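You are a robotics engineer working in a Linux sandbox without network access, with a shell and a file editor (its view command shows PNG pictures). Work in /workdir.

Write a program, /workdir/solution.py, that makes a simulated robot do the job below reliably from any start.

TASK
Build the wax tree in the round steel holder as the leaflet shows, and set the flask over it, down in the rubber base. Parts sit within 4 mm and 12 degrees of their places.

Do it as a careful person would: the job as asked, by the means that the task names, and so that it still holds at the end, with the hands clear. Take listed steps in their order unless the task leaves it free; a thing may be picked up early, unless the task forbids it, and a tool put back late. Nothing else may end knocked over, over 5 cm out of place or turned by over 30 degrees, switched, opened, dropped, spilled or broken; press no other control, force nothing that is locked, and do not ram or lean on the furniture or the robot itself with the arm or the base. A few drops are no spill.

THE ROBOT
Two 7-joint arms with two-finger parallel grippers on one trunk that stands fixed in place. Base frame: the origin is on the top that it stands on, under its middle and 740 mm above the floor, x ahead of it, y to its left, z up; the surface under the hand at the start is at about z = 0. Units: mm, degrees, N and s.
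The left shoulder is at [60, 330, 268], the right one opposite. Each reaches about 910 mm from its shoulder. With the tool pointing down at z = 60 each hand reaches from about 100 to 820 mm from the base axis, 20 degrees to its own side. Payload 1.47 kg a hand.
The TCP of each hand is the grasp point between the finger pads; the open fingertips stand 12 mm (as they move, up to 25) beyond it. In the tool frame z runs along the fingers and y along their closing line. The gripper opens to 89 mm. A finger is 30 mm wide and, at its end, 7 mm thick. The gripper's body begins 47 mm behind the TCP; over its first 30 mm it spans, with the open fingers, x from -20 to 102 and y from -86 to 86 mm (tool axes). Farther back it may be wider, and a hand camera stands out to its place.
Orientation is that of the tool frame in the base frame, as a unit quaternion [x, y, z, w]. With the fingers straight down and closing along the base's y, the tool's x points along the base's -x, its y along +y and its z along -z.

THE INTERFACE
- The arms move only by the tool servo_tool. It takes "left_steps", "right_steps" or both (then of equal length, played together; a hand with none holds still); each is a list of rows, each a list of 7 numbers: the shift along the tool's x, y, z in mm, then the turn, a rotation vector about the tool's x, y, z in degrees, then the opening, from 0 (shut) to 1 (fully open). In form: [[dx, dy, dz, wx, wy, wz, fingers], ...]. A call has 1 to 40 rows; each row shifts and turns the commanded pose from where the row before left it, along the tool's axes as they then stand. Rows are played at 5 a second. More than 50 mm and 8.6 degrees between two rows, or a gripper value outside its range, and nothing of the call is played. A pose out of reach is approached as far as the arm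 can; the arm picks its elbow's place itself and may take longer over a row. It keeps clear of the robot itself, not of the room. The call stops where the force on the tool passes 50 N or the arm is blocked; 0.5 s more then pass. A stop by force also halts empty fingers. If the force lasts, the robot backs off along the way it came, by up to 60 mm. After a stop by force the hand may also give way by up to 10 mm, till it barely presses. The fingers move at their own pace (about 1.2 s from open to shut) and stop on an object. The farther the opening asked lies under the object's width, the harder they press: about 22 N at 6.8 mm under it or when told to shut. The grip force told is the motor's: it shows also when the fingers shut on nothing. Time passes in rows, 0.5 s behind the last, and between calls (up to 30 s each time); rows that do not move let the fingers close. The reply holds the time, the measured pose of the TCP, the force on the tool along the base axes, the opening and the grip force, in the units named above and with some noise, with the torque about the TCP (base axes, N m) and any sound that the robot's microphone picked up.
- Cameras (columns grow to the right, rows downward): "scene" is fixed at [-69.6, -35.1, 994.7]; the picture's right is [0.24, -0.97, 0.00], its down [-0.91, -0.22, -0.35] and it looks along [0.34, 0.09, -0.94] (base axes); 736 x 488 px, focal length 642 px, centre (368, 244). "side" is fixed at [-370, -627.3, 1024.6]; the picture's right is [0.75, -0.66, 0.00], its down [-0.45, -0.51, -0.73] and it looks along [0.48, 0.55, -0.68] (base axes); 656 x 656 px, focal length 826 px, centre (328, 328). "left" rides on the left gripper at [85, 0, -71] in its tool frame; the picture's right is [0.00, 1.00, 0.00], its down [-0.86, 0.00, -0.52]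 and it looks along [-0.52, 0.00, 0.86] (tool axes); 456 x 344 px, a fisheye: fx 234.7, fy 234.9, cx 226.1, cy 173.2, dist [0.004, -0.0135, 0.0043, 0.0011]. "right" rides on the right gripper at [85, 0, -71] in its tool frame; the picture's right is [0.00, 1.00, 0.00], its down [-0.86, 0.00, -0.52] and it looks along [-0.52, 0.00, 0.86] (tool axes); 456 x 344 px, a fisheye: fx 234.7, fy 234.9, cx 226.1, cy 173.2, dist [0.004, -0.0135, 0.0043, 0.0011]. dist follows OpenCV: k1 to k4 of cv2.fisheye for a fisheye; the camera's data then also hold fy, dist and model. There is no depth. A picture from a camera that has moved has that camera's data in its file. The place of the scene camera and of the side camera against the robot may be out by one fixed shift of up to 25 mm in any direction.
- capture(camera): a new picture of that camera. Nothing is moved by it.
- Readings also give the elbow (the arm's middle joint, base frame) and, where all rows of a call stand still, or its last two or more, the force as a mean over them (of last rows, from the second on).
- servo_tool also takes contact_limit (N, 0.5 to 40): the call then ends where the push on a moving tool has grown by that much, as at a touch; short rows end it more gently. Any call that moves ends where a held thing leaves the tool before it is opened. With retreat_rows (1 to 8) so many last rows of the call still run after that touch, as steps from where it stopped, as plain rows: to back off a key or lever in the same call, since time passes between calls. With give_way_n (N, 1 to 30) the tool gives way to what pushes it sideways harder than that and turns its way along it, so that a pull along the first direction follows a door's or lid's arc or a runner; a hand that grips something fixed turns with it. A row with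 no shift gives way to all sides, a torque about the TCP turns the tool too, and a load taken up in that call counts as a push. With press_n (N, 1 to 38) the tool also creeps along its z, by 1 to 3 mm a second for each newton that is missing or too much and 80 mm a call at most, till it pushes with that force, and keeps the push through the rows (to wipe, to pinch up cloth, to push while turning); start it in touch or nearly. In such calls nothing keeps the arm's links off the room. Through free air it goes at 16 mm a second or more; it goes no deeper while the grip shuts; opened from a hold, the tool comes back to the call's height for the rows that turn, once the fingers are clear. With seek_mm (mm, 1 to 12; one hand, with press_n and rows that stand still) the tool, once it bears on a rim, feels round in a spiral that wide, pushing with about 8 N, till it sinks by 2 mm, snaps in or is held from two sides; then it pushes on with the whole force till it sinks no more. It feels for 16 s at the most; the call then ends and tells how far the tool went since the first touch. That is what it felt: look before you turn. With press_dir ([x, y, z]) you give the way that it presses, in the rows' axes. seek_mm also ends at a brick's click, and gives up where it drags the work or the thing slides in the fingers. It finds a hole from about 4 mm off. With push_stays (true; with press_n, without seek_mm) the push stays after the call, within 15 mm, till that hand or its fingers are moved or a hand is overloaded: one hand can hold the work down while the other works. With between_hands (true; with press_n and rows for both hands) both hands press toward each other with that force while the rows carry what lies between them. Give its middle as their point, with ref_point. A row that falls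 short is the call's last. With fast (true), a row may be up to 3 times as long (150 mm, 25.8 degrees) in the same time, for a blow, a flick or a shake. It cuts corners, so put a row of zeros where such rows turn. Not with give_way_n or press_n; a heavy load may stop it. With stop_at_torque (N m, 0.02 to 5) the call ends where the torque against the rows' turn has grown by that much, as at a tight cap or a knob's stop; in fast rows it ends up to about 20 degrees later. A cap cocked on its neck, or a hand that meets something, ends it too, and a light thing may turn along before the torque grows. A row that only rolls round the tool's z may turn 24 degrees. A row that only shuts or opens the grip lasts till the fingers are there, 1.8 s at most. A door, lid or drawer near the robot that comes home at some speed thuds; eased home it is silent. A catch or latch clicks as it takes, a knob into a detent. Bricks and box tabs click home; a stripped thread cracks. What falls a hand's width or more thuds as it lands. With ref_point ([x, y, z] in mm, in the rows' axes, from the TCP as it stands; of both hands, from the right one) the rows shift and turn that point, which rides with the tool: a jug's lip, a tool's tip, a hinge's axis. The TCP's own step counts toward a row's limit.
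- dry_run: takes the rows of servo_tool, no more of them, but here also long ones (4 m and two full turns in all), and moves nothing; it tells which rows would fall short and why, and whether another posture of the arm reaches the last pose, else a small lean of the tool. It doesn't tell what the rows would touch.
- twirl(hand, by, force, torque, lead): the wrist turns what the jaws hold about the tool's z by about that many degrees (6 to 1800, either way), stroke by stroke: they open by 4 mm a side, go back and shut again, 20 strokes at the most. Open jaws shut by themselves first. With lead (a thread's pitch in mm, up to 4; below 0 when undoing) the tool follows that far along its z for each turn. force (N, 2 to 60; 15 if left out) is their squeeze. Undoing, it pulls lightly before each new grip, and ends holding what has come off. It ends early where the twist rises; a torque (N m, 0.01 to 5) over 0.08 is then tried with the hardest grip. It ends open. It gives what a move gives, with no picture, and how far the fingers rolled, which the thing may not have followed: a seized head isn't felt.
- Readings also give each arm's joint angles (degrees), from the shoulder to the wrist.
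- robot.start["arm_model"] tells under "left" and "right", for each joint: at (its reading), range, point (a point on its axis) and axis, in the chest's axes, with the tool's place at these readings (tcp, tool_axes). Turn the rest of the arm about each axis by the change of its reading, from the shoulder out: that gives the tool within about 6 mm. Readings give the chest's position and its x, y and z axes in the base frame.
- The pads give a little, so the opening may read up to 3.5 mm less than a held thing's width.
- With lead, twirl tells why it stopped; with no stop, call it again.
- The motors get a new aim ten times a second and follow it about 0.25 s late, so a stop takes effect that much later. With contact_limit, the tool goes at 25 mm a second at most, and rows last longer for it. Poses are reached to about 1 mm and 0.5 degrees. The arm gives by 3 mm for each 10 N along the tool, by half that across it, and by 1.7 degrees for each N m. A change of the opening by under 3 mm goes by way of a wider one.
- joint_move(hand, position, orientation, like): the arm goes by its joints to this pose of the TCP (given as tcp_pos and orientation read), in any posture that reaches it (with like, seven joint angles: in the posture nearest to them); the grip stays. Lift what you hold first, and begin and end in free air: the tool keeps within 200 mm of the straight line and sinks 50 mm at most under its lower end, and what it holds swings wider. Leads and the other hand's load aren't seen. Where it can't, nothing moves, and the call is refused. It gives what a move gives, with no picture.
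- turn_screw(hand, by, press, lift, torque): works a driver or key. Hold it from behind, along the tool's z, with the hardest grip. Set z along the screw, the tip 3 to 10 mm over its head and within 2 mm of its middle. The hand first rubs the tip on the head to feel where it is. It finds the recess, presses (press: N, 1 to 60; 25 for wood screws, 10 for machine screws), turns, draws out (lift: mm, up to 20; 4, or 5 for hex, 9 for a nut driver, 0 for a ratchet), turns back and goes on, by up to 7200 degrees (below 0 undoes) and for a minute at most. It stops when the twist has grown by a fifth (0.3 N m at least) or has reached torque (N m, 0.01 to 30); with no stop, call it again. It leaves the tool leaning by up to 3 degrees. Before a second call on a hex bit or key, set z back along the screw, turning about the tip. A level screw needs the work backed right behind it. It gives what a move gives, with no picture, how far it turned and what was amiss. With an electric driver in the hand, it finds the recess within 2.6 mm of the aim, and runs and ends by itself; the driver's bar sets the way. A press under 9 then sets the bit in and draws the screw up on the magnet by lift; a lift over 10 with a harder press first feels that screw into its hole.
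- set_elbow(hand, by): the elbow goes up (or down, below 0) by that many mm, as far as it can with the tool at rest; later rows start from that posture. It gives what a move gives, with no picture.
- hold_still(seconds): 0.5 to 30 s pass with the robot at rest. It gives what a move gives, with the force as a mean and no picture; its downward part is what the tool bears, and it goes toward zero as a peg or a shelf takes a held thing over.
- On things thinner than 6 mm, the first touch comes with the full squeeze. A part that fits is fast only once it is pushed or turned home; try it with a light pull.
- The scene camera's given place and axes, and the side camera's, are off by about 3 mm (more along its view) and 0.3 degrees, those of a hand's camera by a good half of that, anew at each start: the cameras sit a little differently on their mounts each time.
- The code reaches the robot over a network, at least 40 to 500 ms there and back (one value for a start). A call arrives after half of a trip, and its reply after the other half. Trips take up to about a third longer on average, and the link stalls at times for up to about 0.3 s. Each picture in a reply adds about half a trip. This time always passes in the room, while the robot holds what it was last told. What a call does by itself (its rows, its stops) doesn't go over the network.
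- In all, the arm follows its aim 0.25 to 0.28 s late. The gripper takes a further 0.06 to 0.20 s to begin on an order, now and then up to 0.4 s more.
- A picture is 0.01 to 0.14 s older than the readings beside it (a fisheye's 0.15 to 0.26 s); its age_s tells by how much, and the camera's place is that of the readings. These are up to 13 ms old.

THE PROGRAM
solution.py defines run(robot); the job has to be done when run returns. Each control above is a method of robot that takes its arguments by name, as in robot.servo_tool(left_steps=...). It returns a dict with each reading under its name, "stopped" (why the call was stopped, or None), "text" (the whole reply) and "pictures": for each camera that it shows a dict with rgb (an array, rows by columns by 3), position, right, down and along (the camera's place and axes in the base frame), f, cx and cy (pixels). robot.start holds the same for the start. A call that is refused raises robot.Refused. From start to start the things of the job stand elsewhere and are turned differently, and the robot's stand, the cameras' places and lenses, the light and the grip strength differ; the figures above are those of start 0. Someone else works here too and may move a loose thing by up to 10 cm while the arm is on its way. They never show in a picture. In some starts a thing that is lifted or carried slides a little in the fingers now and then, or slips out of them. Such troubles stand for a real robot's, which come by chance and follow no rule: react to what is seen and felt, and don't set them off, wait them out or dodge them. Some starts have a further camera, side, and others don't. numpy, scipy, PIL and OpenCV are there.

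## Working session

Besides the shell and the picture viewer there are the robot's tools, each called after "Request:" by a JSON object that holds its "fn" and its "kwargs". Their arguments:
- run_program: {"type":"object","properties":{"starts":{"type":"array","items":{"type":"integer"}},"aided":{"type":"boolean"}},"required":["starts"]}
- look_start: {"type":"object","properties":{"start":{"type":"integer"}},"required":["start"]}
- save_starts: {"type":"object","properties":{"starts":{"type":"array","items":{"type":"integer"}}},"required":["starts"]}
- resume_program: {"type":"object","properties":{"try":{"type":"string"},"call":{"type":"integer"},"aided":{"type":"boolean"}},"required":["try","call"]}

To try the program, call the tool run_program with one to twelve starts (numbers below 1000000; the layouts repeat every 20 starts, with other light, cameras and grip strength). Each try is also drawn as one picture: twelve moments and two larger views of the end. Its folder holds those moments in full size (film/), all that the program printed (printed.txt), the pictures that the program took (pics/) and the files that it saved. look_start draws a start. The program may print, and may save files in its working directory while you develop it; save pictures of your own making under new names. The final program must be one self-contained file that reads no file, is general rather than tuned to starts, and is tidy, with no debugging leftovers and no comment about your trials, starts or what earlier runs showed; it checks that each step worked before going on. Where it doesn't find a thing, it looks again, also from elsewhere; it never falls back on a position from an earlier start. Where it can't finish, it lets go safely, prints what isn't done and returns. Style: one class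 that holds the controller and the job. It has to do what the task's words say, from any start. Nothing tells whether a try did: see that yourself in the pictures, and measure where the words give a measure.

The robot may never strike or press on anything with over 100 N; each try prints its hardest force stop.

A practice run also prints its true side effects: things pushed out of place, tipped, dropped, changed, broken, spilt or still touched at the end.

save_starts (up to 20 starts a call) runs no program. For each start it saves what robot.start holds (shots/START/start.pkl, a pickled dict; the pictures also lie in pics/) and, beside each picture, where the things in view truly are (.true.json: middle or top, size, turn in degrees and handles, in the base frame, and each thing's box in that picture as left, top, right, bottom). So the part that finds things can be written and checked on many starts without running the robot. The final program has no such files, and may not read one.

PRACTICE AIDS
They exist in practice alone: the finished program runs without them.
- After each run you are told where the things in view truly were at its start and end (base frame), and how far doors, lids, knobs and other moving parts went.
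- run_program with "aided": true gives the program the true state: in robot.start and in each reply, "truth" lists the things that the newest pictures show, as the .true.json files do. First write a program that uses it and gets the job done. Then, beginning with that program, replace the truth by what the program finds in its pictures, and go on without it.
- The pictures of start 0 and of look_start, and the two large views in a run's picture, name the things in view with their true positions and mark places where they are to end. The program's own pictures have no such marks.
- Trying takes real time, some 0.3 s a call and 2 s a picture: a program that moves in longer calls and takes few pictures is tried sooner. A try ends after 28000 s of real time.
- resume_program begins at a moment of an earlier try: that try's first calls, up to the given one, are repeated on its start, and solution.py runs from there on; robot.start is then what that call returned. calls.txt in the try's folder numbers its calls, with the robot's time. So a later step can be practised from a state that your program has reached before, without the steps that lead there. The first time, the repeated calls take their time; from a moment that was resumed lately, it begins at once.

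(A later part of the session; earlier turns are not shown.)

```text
truly, at the end (base frame, mm): rubber sprue base middle [419.0, -220.0, 10.0], turned 112.0 degrees; short wax trunk middle [284.0, -132.0, 14.0], turned -29.0 degrees; wax runner middle [160.0, 31.0, 9.0], turned 34.0 degrees; green signet pattern middle [321.0, 23.0, 8.0], turned -52.0 degrees; green signet pattern middle [225.0, -120.0, 4.0], turned 151.0 degrees; green signet pattern middle [450.0, 235.0, 4.0], turned 119.0 degrees; green signet pattern middle [451.0, 186.0, 4.0], turned -3.0 degrees; green signet pattern middle [332.0, 340.0, 4.0], turned -107.0 degrees; long wax trunk middle [501.0, 155.0, 23.0], turned -176.0 degrees; wax runner middle [263.0, -197.0, 9.0], turned 107.0 degrees; blue band pattern middle [316.0, 264.0, 25.0], turned 2.0 degrees; blue band pattern middle [317.0, 224.0, 25.0], turned 2.0 degrees; blue band pattern middle [318.0, 184.0, 25.0], turned 2.0 degrees; blue band pattern middle [320.0, 144.0, 25.0], turned 2.0 degrees; blue band pattern middle [321.0, 104.0, 25.0], turned 2.0 degrees; purple heart pattern middle [457.0, -47.0, 18.0], turned 86.0 degrees
  53]  
PIC 3 survey right
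   #4 10s joint r [376.5 -69.7 179.1] F [0.  0.1 0. ] w 88.6 [ 14 -17  29 145  -3  39  45]  
PIC 5 survey right
   #6 12s joint r [ 384.7 -229.1  178.7] F [-0.4 -0.2 -0.2] w 88.6 [  2 -31  21 156  -1  44  52]  
PIC 7 survey right
   #8 14s joint r [ 204.9 -270.3  198.8] F [-0.4 -0.4  0.8] w 88.6 [ 22 -74   0 169   0  85  22]  
PIC 9 survey right
   #10 16s joint r [ 138.7 -129.1  206.5] F [-0.3 -0.9  0.4] w 88.6 [ 58 -53   5 160   8  75  59]  
PIC 11 survey right
holder [336. -18.   0.] 0.34728608
   #12 20s joint r [336.2 -73.8  94.3] F [ 0.7  0.6 -1. ] w 88.6 [ 95 -18 -61 158   2  20 -58]  
PIC 13 calib right
   #14 22s joint r [335.9  -6.  118. ] F [ 0.8 -0.3  0.3] w 88.6 [ 65  16  -9 115 -12  71 -28]  
PIC 15 calib right
   #16 25s joint r [296.3 -18.1 103.2] F [-0.5 -0.1  0.2] w 88.6 [ 54  -3  -1 143   0  40  53]  
PIC 17 calib right
   #18 28s joint r [336.   37.4  94.2] F [ 0.1 -0.1 -0.3] w 88.6 [ 58  21   0 112 -11  65 154]  
PIC 19 calib right
   #20 30s joint r [336.6 -30.5 118.2] F [-0.5  0.4 -0.9] w 88.6 [ 42  -9   1 152  44  26  95]  
PIC 21 calib right
PIC 22 again right
   #23 34s joint r [ 479.9 -217.8  488.9] F [-0.3 -0.2 -0.2] w 88.6 [ 21  -5  -6  80   0 100   0]  
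   #24 37s joint l [138.7 110.1 206.4] F [-0.4  0.2  0.2] w 88.7 [ 28 -56  30 157  29  80  39]  
PIC 25 survey left
   #26 39s joint l [209.3 299.7 206.8] F [ 0.4 -0.4  0.3] w 88.7 [ 10 -68   0 166   1  88  10]  
PIC 27 survey left
   #28 40s joint l [285.7 354.4 185.3] F [-0.4 -0.7  0.7] w 88.7 [ -7 -61   7 170   0  64  36]  
PIC 29 survey left
   #30 42s joint l [377.5 308.4 179.3] F [ 0.2 -0.5  0. ] w 88.7 [  2 -39   4 163  -2  41  17]  
PIC 31 survey left
   #32 44s joint l [376.  121.2 179.3] F [-0.2 -0.3  0.4] w 88.7 [ 13 -24  24 152   2  39  35]  
PIC 33 survey left
   #34 49s joint l [335.8  37.2  94.4] F [-0.6  0.4  0.4] w 88.7 [ 40  -5   4 152  38  24 -80]  
PIC 35 calib left
   #36 51s joint l [335.6 -30.1 118. ] F [-0.6 -0.2 -0.6] w 88.7 [ 59  21  -1 108 -13  74 -25]  
PIC 37 calib left
   #38 54s joint l [296.5 -17.3 102.6] F [-0.1 -0.4 -0.3] w 88.7 [ 61   2  -5 137   0  41  56]  
PIC 39 calib left
   #40 57s joint l [335.7 -73.7  93.9] F [-0.8 -0.2 -0.4] w 88.7 [ 63  26  -4 104  -9  68 154]  
PIC 41 calib left
   #42 59s joint l [335.5  -5.9 118.7] F [ 0.6 -0.1 -0.8] w 88.7 [ 45  -4   2 147  44  24  99]  
PIC 43 calib left
   #44 62s joint l [479.7 217.9 488.2] F [-0.6  0.2 -1.1] w 88.7 [ 18  -5  -3  80   0 100   0]  
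PIC 45 scene scene

start 10: the program ran to its end; ended at 64 s after 45 calls; force stops 0; side effects: none; picture: runs/008_start10/film.png
truly, at the start (base frame, mm): rubber sprue base middle [366.0, -172.0, 10.0], turned -94.0 degrees; short wax trunk middle [445.0, 311.0, 14.0], turned 4.0 degrees; wax runner middle [150.0, -11.0, 9.0], turned 133.0 degrees; green signet pattern middle [456.0, 206.0, 4.0], turned -15.0 degrees; green signet pattern middle [259.0, 388.0, 4.0], turned -134.0 degrees; green signet pattern middle [425.0, -76.0, 4.0], turned 143.0 degrees; green signet pattern middle [318.0, -5.0, 8.0], turned -134.0 degrees; green signet pattern middle [248.0, 83.0, 4.0], turned -92.0 degrees; long wax trunk middle [180.0, 306.0, 23.0], turned -52.0 degrees; wax runner middle [112.0, -149.0, 9.0], turned 53.0 degrees; blue band pattern middle [314.0, 319.0, 25.0], turned 1.0 degrees; blue band pattern middle [315.0, 279.0, 25.0], turned 1.0 degrees; blue band pattern middle [316.0, 239.0, 25.0], turned 1.0 degrees; blue band pattern middle [317.0, 199.0, 25.0], turned 1.0 degrees; blue band pattern middle [318.0, 159.0, 25.0], turned 1.0 degrees; purple heart pattern middle [157.0, 234.0, 18.0], turned 79.0 degrees
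truly, at the end (base frame, mm): rubber sprue base middle [366.0, -172.0, 10.0], turned -94.0 degrees; short wax trunk middle [445.0, 311.0, 14.0], turned 4.0 degrees; wax runner middle [150.0, -11.0, 9.0], turned 133.0 degrees; green signet pattern middle [456.0, 206.0, 4.0], turned -15.0 degrees; green signet pattern middle [259.0, 388.0, 4.0], turned -134.0 degrees; green signet pattern middle [425.0, -76.0, 4.0], turned 143.0 degrees; green signet pattern middle [318.0, -5.0, 8.0], turned -134.0 degrees; green signet pattern middle [248.0, 83.0, 4.0], turned -92.0 degrees; long wax trunk middle [180.0, 306.0, 23.0], turned -52.0 degrees; wax runner middle [112.0, -149.0, 9.0], turned 53.0 degrees; blue band pattern middle [314.0, 319.0, 25.0], turned 1.0 degrees; blue band pattern middle [315.0, 279.0, 25.0], turned 1.0 degrees; blue band pattern middle [316.0, 239.0, 25.0], turned 1.0 degrees; blue band pattern middle [317.0, 199.0, 25.0], turned 1.0 degrees; blue band pattern middle [318.0, 159.0, 25.0], turned 1.0 degrees; purple heart pattern middle [157.0, 234.0, 18.0], turned 79.0 degrees
22  25 136   2  58  52]  
PIC 3 survey right
   #4 10s joint r [376.4 -70.1 179. ] F [-0.1 -0.7  0.2] w 89.0 [ 11 -18  32 145  -1  40  44]  
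PIC 5 survey right
   #6 13s joint r [ 384.7 -227.6  179. ] F [-0.9 -0.2  0.1] w 89.0 [  1 -31  23 156   0  44  52]  
PIC 7 survey right
   #8 15s joint r [ 205.1 -269.9  199.1] F [ 0.2 -0.6  0.8] w 89.0 [ 22 -74   0 169   0  85  22]  
PIC 9 survey right
   #10 17s joint r [ 139.1 -129.1  207. ] F [0.5 0.7 0. ] w 89.0 [ 56 -53   6 160  10  75  58]  
PIC 11 survey right
holder [334.  30.   0.] 0.89227724
   #12 21s joint r [334.6 -25.2  94.4] F [ 0.1 -0.4  0.6] w 89.0 [ 42  -4   3 150  38  24 -78]  
PIC 13 calib right
   #14 23s joint r [334.5  41.9 118.1] F [-0.3  0.   1. ] w 89.0 [ 61  22  -2 105 -12  74 -25]  
PIC 15 calib right
   #16 26s joint r [294.9  30.2 102.9] F [0.4 0.  0.7] w 89.0 [ 60   4  -3 136   0  41  57]  
PIC 17 calib right
   #18 30s joint r [334.4  85.2  94.4] F [-0.3 -0.5 -0.1] w 89.0 [ 61  28   0 101 -10  69 156]  
PIC 19 calib right
   #20 32s joint r [334.1  17.9 118.2] F [0.6 0.1 0.2] w 89.0 [ 46  -3   3 146  44  24 101]  
PIC 21 calib right
PIC 22 again right
   #23 36s joint r [ 479.9 -217.   489.2] F [0.6 0.  0.2] w 89.0 [ 18  -5  -2  80   0 100   0]  
   #24 39s joint l [138.6 110.4 206.3] F [0.  0.  0.1] w 88.9 [ 49 -50  14 158  16  74  53]  
PIC 25 survey left
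   #26 41s joint l [208.7 300.  206.1] F [ 1.3  1.  -0.5] w 88.9 [ 10 -68   0 166   1  88  10]  
PIC 27 survey left
   #28 42s joint l [285.4 354.3 185.9] F [-0.2  0.5  1.6] w 88.9 [ -7 -61   7 170   0  64  36]  
PIC 29 survey left
   #30 44s joint l [377.3 308.7 180. ] F [0.1 0.6 0.1] w 88.9 [  2 -39   4 163  -2  42  17]  
PIC 31 survey left
   #32 47s joint l [376.2 121.1 179.9] F [-0.4 -0.6 -0.4] w 88.9 [ 16 -24  21 151  -1  39  37]  
PIC 33 survey left
   #34 50s joint l [333.7  85.5  93.7] F [ 0.4 -1.1  0. ] w 88.9 [ 89 -19 -56 159   3  21 -60]  
PIC 35 calib left
   #36 53s joint l [334.6  17.8 118.8] F [-0.6  0.2  0.3] w 88.9 [ 57  14  -1 118 -14  70 -26]  
PIC 37 calib left
   #38 55s joint l [294.5  30.  103.2] F [ 0.1  0.3 -0.5] w 88.9 [ 41  -5  11 146   1  40  51]  
PIC 39 calib left
   #40 59s joint l [335.  -25.2  94.3] F [0.1 0.  0. ] w 88.9 [ 56  19   1 115 -12  64 154]  
PIC 41 calib left
   #42 61s joint l [334.1  42.1 118.2] F [-0.1  0.7  0.1] w 88.9 [ 42 -10   0 153  44  27  94]  
PIC 43 calib left
   #44 64s joint l [480.5 217.6 489.2] F [-0.2  0.1 -0.5] w 88.9 [ 24  -5  -8  80  -1 100   0]  
PIC 45 scene scene

start 11: the program ran to its end; ended at 56 s after 45 calls; force stops 0; side effects: none; picture: runs/008_start11/film.png
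truly, at the start (base frame, mm): rubber sprue base middle [349.0, -175.0, 10.0], turned -90.0 degrees; short wax trunk middle [289.0, 12.0, 18.0], turned -175.0 degrees; wax runner middle [49.0, -218.0, 9.0], turned 175.0 degrees; green signet pattern middle [291.0, 108.0, 4.0], turned -168.0 degrees; green signet pattern middle [97.0, -35.0, 4.0], turned 58.0 degrees; green signet pattern middle [94.0, 52.0, 4.0], turned -83.0 degrees; green signet pattern middle [281.0, -45.0, 8.0], turned -171.0 degrees; green signet pattern middle [136.0, -159.0, 4.0], turned 110.0 degrees; long wax trunk middle [316.0, 264.0, 23.0], turned 92.0 degrees; wax runner middle [404.0, -56.0, 9.0], turned 33.0 degrees; blue band pattern middle [252.0, 265.0, 25.0], turned 0.0 degrees; blue band pattern middle [252.0, 225.0, 25.0], turned 0.0 degrees; blue band pattern middle [252.0, 185.0, 25.0], turned 0.0 degrees; blue band pattern middle [252.0, 145.0, 25.0], turned 0.0 degrees; blue band pattern middle [252.0, 105.0, 25.0], turned 0.0 degrees; purple heart pattern middle [53.0, 232.0, 18.0], turned 153.0 degrees
truly, at the end (base frame, mm): rubber sprue base middle [349.0, -175.0, 10.0], turned -90.0 degrees; short wax trunk middle [289.0, 12.0, 18.0], turned -175.0 degrees; wax runner middle [49.0, -218.0, 9.0], turned 175.0 degrees; green signet pattern middle [291.0, 108.0, 4.0], turned -168.0 degrees; green signet pattern middle [97.0, -35.0, 4.0], turned 58.0 degrees; green signet pattern middle [94.0, 52.0, 4.0], turned -83.0 degrees; green signet pattern middle [281.0, -45.0, 8.0], turned -171.0 degrees; green signet pattern middle [136.0, -159.0, 4.0], turned 110.0 degrees; long wax trunk middle [316.0, 264.0, 23.0], turned 92.0 degrees; wax runner middle [404.0, -56.0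, 9.0], turned 33.0 degrees; blue band pattern middle [252.0, 265.0, 25.0], turned 0.0 degrees; blue band pattern middle [252.0, 225.0, 25.0], turned 0.0 degrees; blue band pattern middle [252.0, 185.0, 25.0], turned 0.0 degrees; blue band pattern middle [252.0, 145.0, 25.0], turned 0.0 degrees; blue band pattern middle [252.0, 105.0, 25.0], turned 0.0 degrees; purple heart pattern middle [53.0, 232.0, 18.0], turned 153.0 degrees
 136   2  58  52]  
PIC 3 survey right
   #4 10s joint r [376.3 -69.9 179.3] F [-0.4 -0.1 -0.8] w 88.7 [ 11 -18  32 145  -1  39  43]  
PIC 5 survey right
   #6 11s joint r [ 384.2 -228.7  179. ] F [ 0.1 -0.6  0.6] w 88.7 [  1 -32  22 156   0  44  52]  
PIC 7 survey right
   #8 13s joint r [ 204.7 -270.4  198.8] F [ 0.3 -0.4  0.7] w 88.7 [ 22 -75   0 169   0  85  22]  
PIC 9 survey right
   #10 15s joint r [ 138.8 -129.7  206.6] F [-0.5  0.   0.5] w 88.7 [ 58 -53   5 161   8  75  59]  
PIC 11 survey right
holder [286. -22.   0.] 0.87893057
   #12 18s joint r [285.7 -78.3  94. ] F [ 0.4 -0.6  0.5] w 88.7 [ 80 -23 -43 166   0  19 -52]  
PIC 13 calib right
   #14 20s joint r [286.  -10.3 118.2] F [-0.2  0.7 -0.1] w 88.7 [ 62  11  -1 122 -12  70 -22]  
PIC 15 calib right
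   #16 22s joint r [246.4 -22.3 103.3] F [-0.4  0.3 -0.2] w 88.7 [ 59  -9   0 150   0  39  58]  
PIC 17 calib right
   #18 25s joint r [286.5  33.7  94. ] F [0.  0.  0.3] w 88.7 [ 66  16  -3 118  -9  64 158]  
PIC 19 calib right
   #20 27s joint r [286.  -33.9 118.4] F [-0.3 -0.1 -0.2] w 88.7 [ 90 -24 -47 162   2  17 131]  
PIC 21 calib right
PIC 22 again right
   #23 31s joint r [ 480.1 -217.6  488.8] F [ 0.2 -0.4  0.3] w 88.7 [ 20  -5  -4  80  -1 100   0]  
   #24 34s joint l [139.2 110.5 206.5] F [ 0.3 -0.8  0.7] w 88.4 [ 26 -57  32 157  30  81  38]  
PIC 25 survey left
   #26 35s joint l [208.5 300.2 206.4] F [ 0.3 -0.1  0.7] w 88.4 [  9 -69   1 166   2  88   9]  
PIC 27 survey left
   #28 37s joint l [285.4 353.9 185.1] F [0.  0.2 0. ] w 88.4 [ -8 -62   8 170   1  64  35]  
PIC 29 survey left
   #30 38s joint l [377.1 308.6 179.4] F [0.  0.5 0.2] w 88.4 [  1 -39   6 163  -1  41  16]  
PIC 31 survey left
   #32 40s joint l [376.6 120.5 179.4] F [-0.9  0.3 -0.5] w 88.4 [ 14 -24  24 151   1  39  36]  
PIC 33 survey left
   #34 44s joint l [285.8  33.4  94.4] F [-0.1 -0.1  0.1] w 88.4 [ 96 -17 -51 160   3  16 -48]  
PIC 35 calib left
   #36 46s joint l [285.6 -33.9 118.5] F [ 0.2 -0.4 -0.4] w 88.4 [ 64  17   0 112 -11  73 -21]  
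PIC 37 calib left
   #38 48s joint l [245.8 -22.  102.8] F [ 1.1 -0.5 -0.2] w 88.4 [ 50  -2  12 142   1  40  62]  
PIC 39 calib left
   #40 51s joint l [286.  -77.4  93.8] F [0.3 0.8 0.3] w 88.4 [ 74  23 -10 109  -5  67 157]  
PIC 41 calib left
   #42 53s joint l [285.7  -9.9 118. ] F [0.2 0.  0.5] w 88.4 [ 52 -10   3 154  45  21 104]  
PIC 43 calib left
   #44 56s joint l [479.7 217.8 489. ] F [ 0.1  0.3 -0.9] w 88.4 [ 25  -5  -9  80  -1 100   0]  
PIC 45 scene scene
```

```bash
cd /workdir; ls runs; grep -h -E "holder|REFUSED|no |stop" runs/*/printed.txt | tail -40 | cut -c1-200
```

```text
002_start0
003_start0
004_start0
005_start0
006_start0
007_start0
008_start0
008_start1
008_start10
008_start11
008_start2
008_start3
008_start4
008_start5
008_start6
008_start7
008_start8
008_start9
left t 2.1 to [350 300 330] err [  21.6 -150.6  -18.6] [ 0.   -0.11 -0.23] F [0.3, 0.1, 0.0] w 88.5 0.0 stopped in row 3 (left hand): the arm was blocked (forearm on something outside); the commanded 
stops so far: 1
stopped in row 3 (left hand): the arm was blocked (forearm on something outside); the commanded pose is now the measured one
taken dict_keys(['stopped', 'text', 'taken', 'truth', 'pictures'])
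 r 44.8 [ 170. -170.    5.] e [0.  0.5 7.2] [-0.1  0.1 -0. ] F [-0.6, -0.1, 0.7] w 89.2 0.0 q [104 -49 -79 178 -77  50  11] el [ 163 -526  465] ["stopped in row 14 (right hand): the force on the tool 
 r 52.2 [ 170. -170.    5.] e [-0.5 -0.3 14.7] [0.  0.  0.2] F [0.1, 0.9, 0.0] w 66.6 0.5 q [101 -50 -75 178 -73  51   9] el [ 148 -534  465] ["stopped in row 9 (right hand): the force on the tool cha
 r 59.5 [ 170. -170.    5.] e [ 1.1  0.3 18.6] [ 0.1  0.1 -0.2] F [-1.1, 0.1, 1.0] w 44.6 0.1 q [100 -51 -73 178 -72  51   8] el [ 150 -534  463] ["stopped in row 8 (right hand): the force on the tool
 r 66.5 [ 170. -170.    5.] e [-0.6 -0.4 20.3] [0. 0. 0.] F [0.5, -0.5, 0.0] w 22.0 0.0 q [ 99 -51 -72 179 -70  52   7] el [ 146 -537  462] ["stopped in row 7 (right hand): the force on the tool chang
 r 73.4 [ 170. -170.    5.] e [ 0.  -0.3 20.4] [0. 0. 0.] F [-0.2, 0.4, 0.2] w 7.8 0.1 q [ 99 -50 -71 178 -70  51   7] el [ 143 -533  466] ["stopped in row 6 (right hand): the force on the tool change
 r 80.4 [ 170. -170.    5.] e [-0.6  0.4 19.5] [0. 0. 0.] F [-0.6, 0.6, 0.3] w 0.0 18.4 q [ 99 -50 -71 178 -70  50   7] el [ 145 -532  473] ["stopped in row 7 (right hand): the force on the tool chang
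{'stopped': None, 'text': 'every row is in reach', 'every row is in reach': '', 'pictures': {}}
{'stopped': None, 'text': 'every row is in reach', 'every row is in reach': '', 'pictures': {}}
{'stopped': None, 'text': 'right hand would fall short: row 10, 11, 12, 13, 14, 15, 16, 17, 18, 19, 20 (row 10: the arm would meet the other arm; short by 19.0 mm and 0.0 degrees; no clear posture rea
no ik [450.   321.03 213.  ]
 r 29.4 [ 329.9 -196.7   45.5] e [0.6 0.  2.2] [-0.1  0.1  0. ] F [0.5, -0.2, -0.2] w 6.1 20.9 q [ 47 -10 -23 163  -8  27 101] el [  70 -345  564] ["stopped in row 7 (right hand): the force on the too
 r 53.8 [ 251.3 -228.7   29.2] e [ 0.4 -0.5  1.3] [-0.2 -0.2  0. ] F [0.3, 0.3, 0.0] w 2.8 18.8 q [ 33  -5 -41 168  52  50  21] el [  89 -349  562] ["stopped in row 7 (right hand): the force on the to
REFUSED it found no way there; nothing moved
holder [336. -68.   0.] 0.89169705
holder [338. -70.   0.] 0.8963853
holder [334.  30.   0.] 0.89227724
holder [286. -22.   0.] 0.87893057
holder [336. -66.   0.] 0.89970505
holder [338. -74.   0.] 0.89306784
holder [238. -70.   0.] 0.8768075
holder [240. -68.   0.] 0.88844746
holder [288. -20.   0.] 0.8949082
holder [336. -22.   0.] 0.88925725
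holder [334.  34.   0.] 0.89306784
holder [336. -18.   0.] 0.34728608
```

```bash
cd /workdir && ls -la . src runs | head -100 && cat src/1_geometry.py
```

```text
.:
total 144
drwxr-xr-x  8 agent agent  4096 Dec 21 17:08 .
drwxr-xr-x 22 root  root   4096 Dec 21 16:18 ..
-rw-r--r--  1 agent agent  5052 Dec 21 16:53 base.py
-rw-r--r--  1 agent agent  1524 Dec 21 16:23 cam.py
-rw-r--r--  1 agent agent  1070 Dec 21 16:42 crops.py
-rw-r--r--  1 agent agent  1247 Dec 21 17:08 dev_head.py
-rw-r--r--  1 agent agent  1988 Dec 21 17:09 ex.py
-rw-r--r--  1 agent agent  1254 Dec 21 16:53 exlib.py
-rw-r--r--  1 agent agent  6619 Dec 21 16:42 fit0.py
-rw-r--r--  1 agent agent  1118 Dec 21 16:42 g1.py
-rw-r--r--  1 agent agent  1352 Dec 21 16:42 g2.py
-rw-r--r--  1 agent agent  1984 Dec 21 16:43 g3.py
-rw-r--r--  1 agent agent   734 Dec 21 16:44 g4.py
-rw-r--r--  1 agent agent  1056 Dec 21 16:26 kin0.py
-rw-r--r--  1 agent agent  1594 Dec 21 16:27 ov.py
drwxr-xr-x  2 agent agent  4096 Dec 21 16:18 pics
-rw-r--r--  1 agent agent   812 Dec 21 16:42 q1.pkl
-rw-r--r--  1 agent agent  1504 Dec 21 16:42 q2.pkl
-rw-r--r--  1 agent agent  1396 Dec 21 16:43 q3.pkl
drwxr-xr-x 20 agent agent  4096 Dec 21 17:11 runs
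drwxr-xr-x 22 agent agent  4096 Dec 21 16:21 shots
-rw-r--r--  1 agent agent 23083 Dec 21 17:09 solution.py
drwxr-xr-x  2 agent agent  4096 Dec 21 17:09 src
drwxr-xr-x  3 agent agent  4096 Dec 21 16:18 start0
-rw-r--r--  1 agent agent  1514 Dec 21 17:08 t_cov.py
-rw-r--r--  1 agent agent   988 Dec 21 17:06 t_kin.py
-rw-r--r--  1 agent agent   653 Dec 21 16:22 tr.py
drwxr-xr-x  2 agent agent  4096 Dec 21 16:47 v
-rw-r--r--  1 agent agent   294 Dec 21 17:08 views.py

runs:
total 80
drwxr-xr-x 20 agent agent 4096 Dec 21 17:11 .
drwxr-xr-x  8 agent agent 4096 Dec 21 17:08 ..
drwxr-xr-x  4 agent agent 4096 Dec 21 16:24 002_start0
drwxr-xr-x  4 agent agent 4096 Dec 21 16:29 003_start0
drwxr-xr-x  4 agent agent 4096 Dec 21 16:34 004_start0
drwxr-xr-x  4 agent agent 4096 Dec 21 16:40 005_start0
drwxr-xr-x  4 agent agent 4096 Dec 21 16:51 006_start0
drwxr-xr-x  4 agent agent 4096 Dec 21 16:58 007_start0
drwxr-xr-x  4 agent agent 4096 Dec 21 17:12 008_start0
drwxr-xr-x  4 agent agent 4096 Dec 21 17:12 008_start1
drwxr-xr-x  4 agent agent 4096 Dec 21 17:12 008_start10
drwxr-xr-x  4 agent agent 4096 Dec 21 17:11 008_start11
drwxr-xr-x  4 agent agent 4096 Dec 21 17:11 008_start2
drwxr-xr-x  4 agent agent 4096 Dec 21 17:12 008_start3
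drwxr-xr-x  4 agent agent 4096 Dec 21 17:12 008_start4
drwxr-xr-x  4 agent agent 4096 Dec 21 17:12 008_start5
drwxr-xr-x  4 agent agent 4096 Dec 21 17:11 008_start6
drwxr-xr-x  4 agent agent 4096 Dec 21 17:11 008_start7
drwxr-xr-x  4 agent agent 4096 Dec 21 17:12 008_start8
drwxr-xr-x  4 agent agent 4096 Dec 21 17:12 008_start9

src:
total 36
drwxr-xr-x 2 agent agent  4096 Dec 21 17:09 .
drwxr-xr-x 8 agent agent  4096 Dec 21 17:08 ..
-rw-r--r-- 1 agent agent  6986 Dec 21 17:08 1_geometry.py
-rw-r--r-- 1 agent agent  1009 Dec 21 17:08 2_shapes.py
-rw-r--r-- 1 agent agent  1828 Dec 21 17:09 3_vision.py
-rw-r--r-- 1 agent agent 10025 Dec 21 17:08 4_motion.py
"""Builds the wax tree in the steel holder and sets the flask over it.

Lengths are in mm, angles in degrees, poses are 4 x 4 matrices in the base frame.
"""
import itertools
import time
from types import SimpleNamespace

import cv2
import numpy as np
from scipy.ndimage import gaussian_filter1d
from scipy.sparse.csgraph import dijkstra
from scipy.spatial import cKDTree
from scipy.spatial.transform import Rotation

# ---------------------------------------------------------------- geometry

X, Y, Z = np.eye(3)
DOWN = np.diag([-1.0, 1, -1])
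norm, inv = np.linalg.norm, np.linalg.inv


def axis_turn(i, j, degrees):
    a = np.radians(degrees)
    R = np.zeros(np.shape(a) + (3, 3))
    R[..., 3 - i - j, 3 - i - j] = 1
    R[..., i, i] = R[..., j, j] = np.cos(a)
    R[..., j, i], R[..., i, j] = np.sin(a), -np.sin(a)
    return R


def rx(degrees):
    return axis_turn(1, 2, degrees)


def ry(degrees):
    return axis_turn(2, 0, degrees)


def rz(degrees):
    return axis_turn(0, 1, degrees)


def turn(vector):
    return Rotation.from_rotvec(vector, degrees=True).as_matrix()


def turn_vector(R):
    return Rotation.from_matrix(R).as_rotvec(degrees=True)


def pose(R=np.eye(3), p=(0, 0, 0)):
    T = np.zeros(np.shape(R)[:-2] + (4, 4))
    T[..., :3, :3], T[..., :3, 3], T[..., 3, 3] = R, p, 1
    return T


def shifted(T, by):
    return pose(T[:3, :3], T[:3, 3] + by)


def apply(T, points):
    return np.asarray(points, float) @ T[:3, :3].T + T[:3, 3]


def wrap(degrees, period=360):
    return (degrees + period / 2) % period - period / 2


def heading(vector):
    return np.degrees(np.arctan2(vector[1], vector[0]))


def angle(a, b):
    return np.degrees(np.arccos(np.clip(a @ b / norm(a) / norm(b), -1, 1)))


def tool_axes(yaw, tilt=0):
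    """Fingers down, the camera looking towards yaw; a tilt swings the fingers that way."""
    return rz(yaw) @ ry(-tilt) @ DOWN


# ---------------------------------------------------------------- the arms

HANDS = ("left", "right")
OTHER = {"left": "right", "right": "left"}
MIRROR = {"left": np.diag([1.0, -1, 1]), "right": np.eye(3)}
SHOULDER, UPPER_ARM = np.array([60, -330, 268.0]), np.array([52.5, 0, 293])
FOREARM, WRIST = np.array([-77.5, 0, 342.5]), np.array([-76, 0, 246.8])
FLANGE = np.diag([-1.0, -1, 1])
LOW = np.array([-175, -116, -175, -3, -175, -95, -175])
HIGH = np.array([175, 118, 175, 181, 175, 178, 175])
EASY, EASY_SPAN = np.array([0, 0, 0, 100, 0, 55, 0]), np.array([110, 85, 110, 68, 130, 95, 155])
PARKED = np.array([15.0, -5, 0, 80, 0, 100, 0])
# Balls that cover the right arm: link, centre in the link's frame, radius. Link 6 is the hand.
BALLS = np.array([
    (0, 0, 0, -235, 60), (0, 0, 0, -175, 52), (0, 0, 0, -115, 52), (0, 0, 0, -60, 52),
    (0, 0, 0, 0, 54), (1, 0, 95, 0, 48), (1, 0, 95, 55, 48), (1, 0, 80, 110, 48),
    (1, 0, 0, 130, 48), (1, 0, 0, 180, 48), (2, 26, 0, 240, 48), (2, 52, 0, 293, 48),
    (3, 0, -90, 0, 46), (3, -77, -90, 0, 46), (3, -77, -50, 77, 45), (3, -77, 0, 127, 45),
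    (4, 0, 0, -165, 44), (4, 0, -30, -120, 40), (4, 0, -65, -70, 34), (4, 0, -75, 0, 36),
    (5, 0, 0, 0, 45), (5, -5, 45, 0, 42), (5, -76, 15, -15, 46), (5, -76, 0, 35, 44),
    (5, -76, 0, 80, 42), (6, -10, 0, -115, 52), (6, 0, 35, -65, 38), (6, 0, -35, -65, 38),
    (6, 0, 0, -5, 32), (6, 50, 0, -105, 18), (6, 88, 0, -76, 22)], float)
LINK, RADIUS = BALLS[:, 0].astype(int), BALLS[:, 4]


def forward(hand, q):
    """The tool poses and the centres of the covering balls for rows of joint angles."""
    q = np.atleast_2d(q)
    R, frames = np.eye(3), []
    for k, about in enumerate((rz, ry, rz, ry, rz, ry, rz)):
        R = R @ about(q[:, k])
        frames.append(R)
    frames[6] = R @ FLANGE
    shoulder = np.tile(SHOULDER, (len(q), 1))
    elbow = shoulder + frames[2] @ UPPER_ARM
    wrist = elbow + frames[3] @ FOREARM
    tcp = wrist + frames[5] @ WRIST
    origins = np.array([shoulder, shoulder, shoulder, elbow, wrist, wrist, tcp])
    centres = np.einsum("bnij,bj->nbi", np.array(frames)[LINK], BALLS[:, 1:4])
    M = MIRROR[hand]
    return pose(M @ frames[6] @ M, tcp @ M), (centres + origins[LINK].swapaxes(0, 1)) @ M


def inverse(hand, T, spare=4):
    """All postures for a tool pose, in steps of the last joint, that keep off the joint limits."""
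    M = MIRROR[hand]
    q7 = np.arange(-171.0, 172, 1.5)
    R6 = M @ T[:3, :3] @ M @ FLANGE @ rz(-q7)
    reach = M @ T[:3, 3] - R6 @ WRIST - SHOULDER
    a, b = norm(UPPER_ARM), norm(FOREARM)
    bend = ((reach ** 2).sum(1) - a * a - b * b) / (2 * a * b)
    ok = abs(bend) < 0.985
    q7, R6, reach = q7[ok], R6[ok], reach[ok]
    q4 = np.degrees(np.arccos(bend[ok])) + angle(UPPER_ARM, FOREARM)
    w4, w6 = ry(-q4) @ UPPER_ARM + FOREARM, np.einsum("nji,nj->ni", R6, reach)
    with np.errstate(invalid="ignore"):
        spread = np.arccos(w4[:, 2] / np.hypot(w6[:, 0], w6[:, 2]))
    found = []
    for wrist_side, shoulder_side in itertools.product((1, -1), repeat=2):
        q6 = wrap(np.degrees(wrist_side * spread - np.arctan2(w6[:, 0], w6[:, 2])))
        q5 = wrap(heading(w4.T) - heading(np.einsum("nij,nj->in", ry(q6), w6)))
        R3 = R6 @ ry(-q6) @ rz(-q5) @ ry(-q4)
        q1 = heading(shoulder_side * R3[:, :2, 2].T)
        q2 = shoulder_side * np.degrees(np.arccos(np.clip(R3[:, 2, 2], -1, 1)))
        q3 = heading(shoulder_side * (R3[:, 2, :2] * [-1, 1]).T)
        found.append(np.stack([q1, q2, q3, q4, q5, q6, q7], 1))
    q = np.concatenate(found)
    return q[((q > LOW + spare) & (q < HIGH - spare)).all(1)]


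def finger_reach(opening):
    """How far the fingertips stand beyond the TCP."""
    return np.interp(opening, [0, 8, 22, 44.6, 66.6, 89], [24.8, 25.4, 25.3, 23.6, 19.7, 12.2])


def hand_boxes(opening):
    """Boxes (lowest and highest corner, tool frame) that cover the hand; the first four are fingers."""
    h, t = opening / 2, finger_reach(opening)
    side = np.array([[(-15, h, t - 40), (15, h + 7, t)],
                     [(-8.5, h + 7, t - 40), (8.5, h + 13.5, t - 9.5)],
                     [(-14, h + 1, -50), (14, h + 20, t - 40)],
                     [(-9, h + 13, -88), (9, 56 + 0.7 * h, t - 55)]])
    mirrored = np.sort(side * [1, -1, 1], axis=1)
    body = np.array([[(-24, -52, -85), (29, 52, -46)], [(-38, -52, -165), (38, 52, -85)],
                     [(-57, -19, -145), (-30, 19, -82)], [(29, -7, -130), (78, 7, -80)],
                     [(70, -13, -95), (107, 13, -58)]])
    return np.concatenate([side[:2], mirrored[:2], side[2:], mirrored[2:], body])


def corners(boxes):
    picks = np.array(list(itertools.product((0, 1), repeat=3)))
    return np.asarray(boxes, float)[..., picks, [0, 1, 2]]


def box_gaps(boxes, points):
    """For each box the distance to the nearest point, below 0 where one lies inside."""
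    if not len(points):
        return np.full(len(boxes), 99.0)
    d = np.maximum(boxes[:, None, 0] - points, points - boxes[:, None, 1])
    return (norm(np.maximum(d, 0), axis=2) + np.minimum(d.max(2), 0)).min(1)
```

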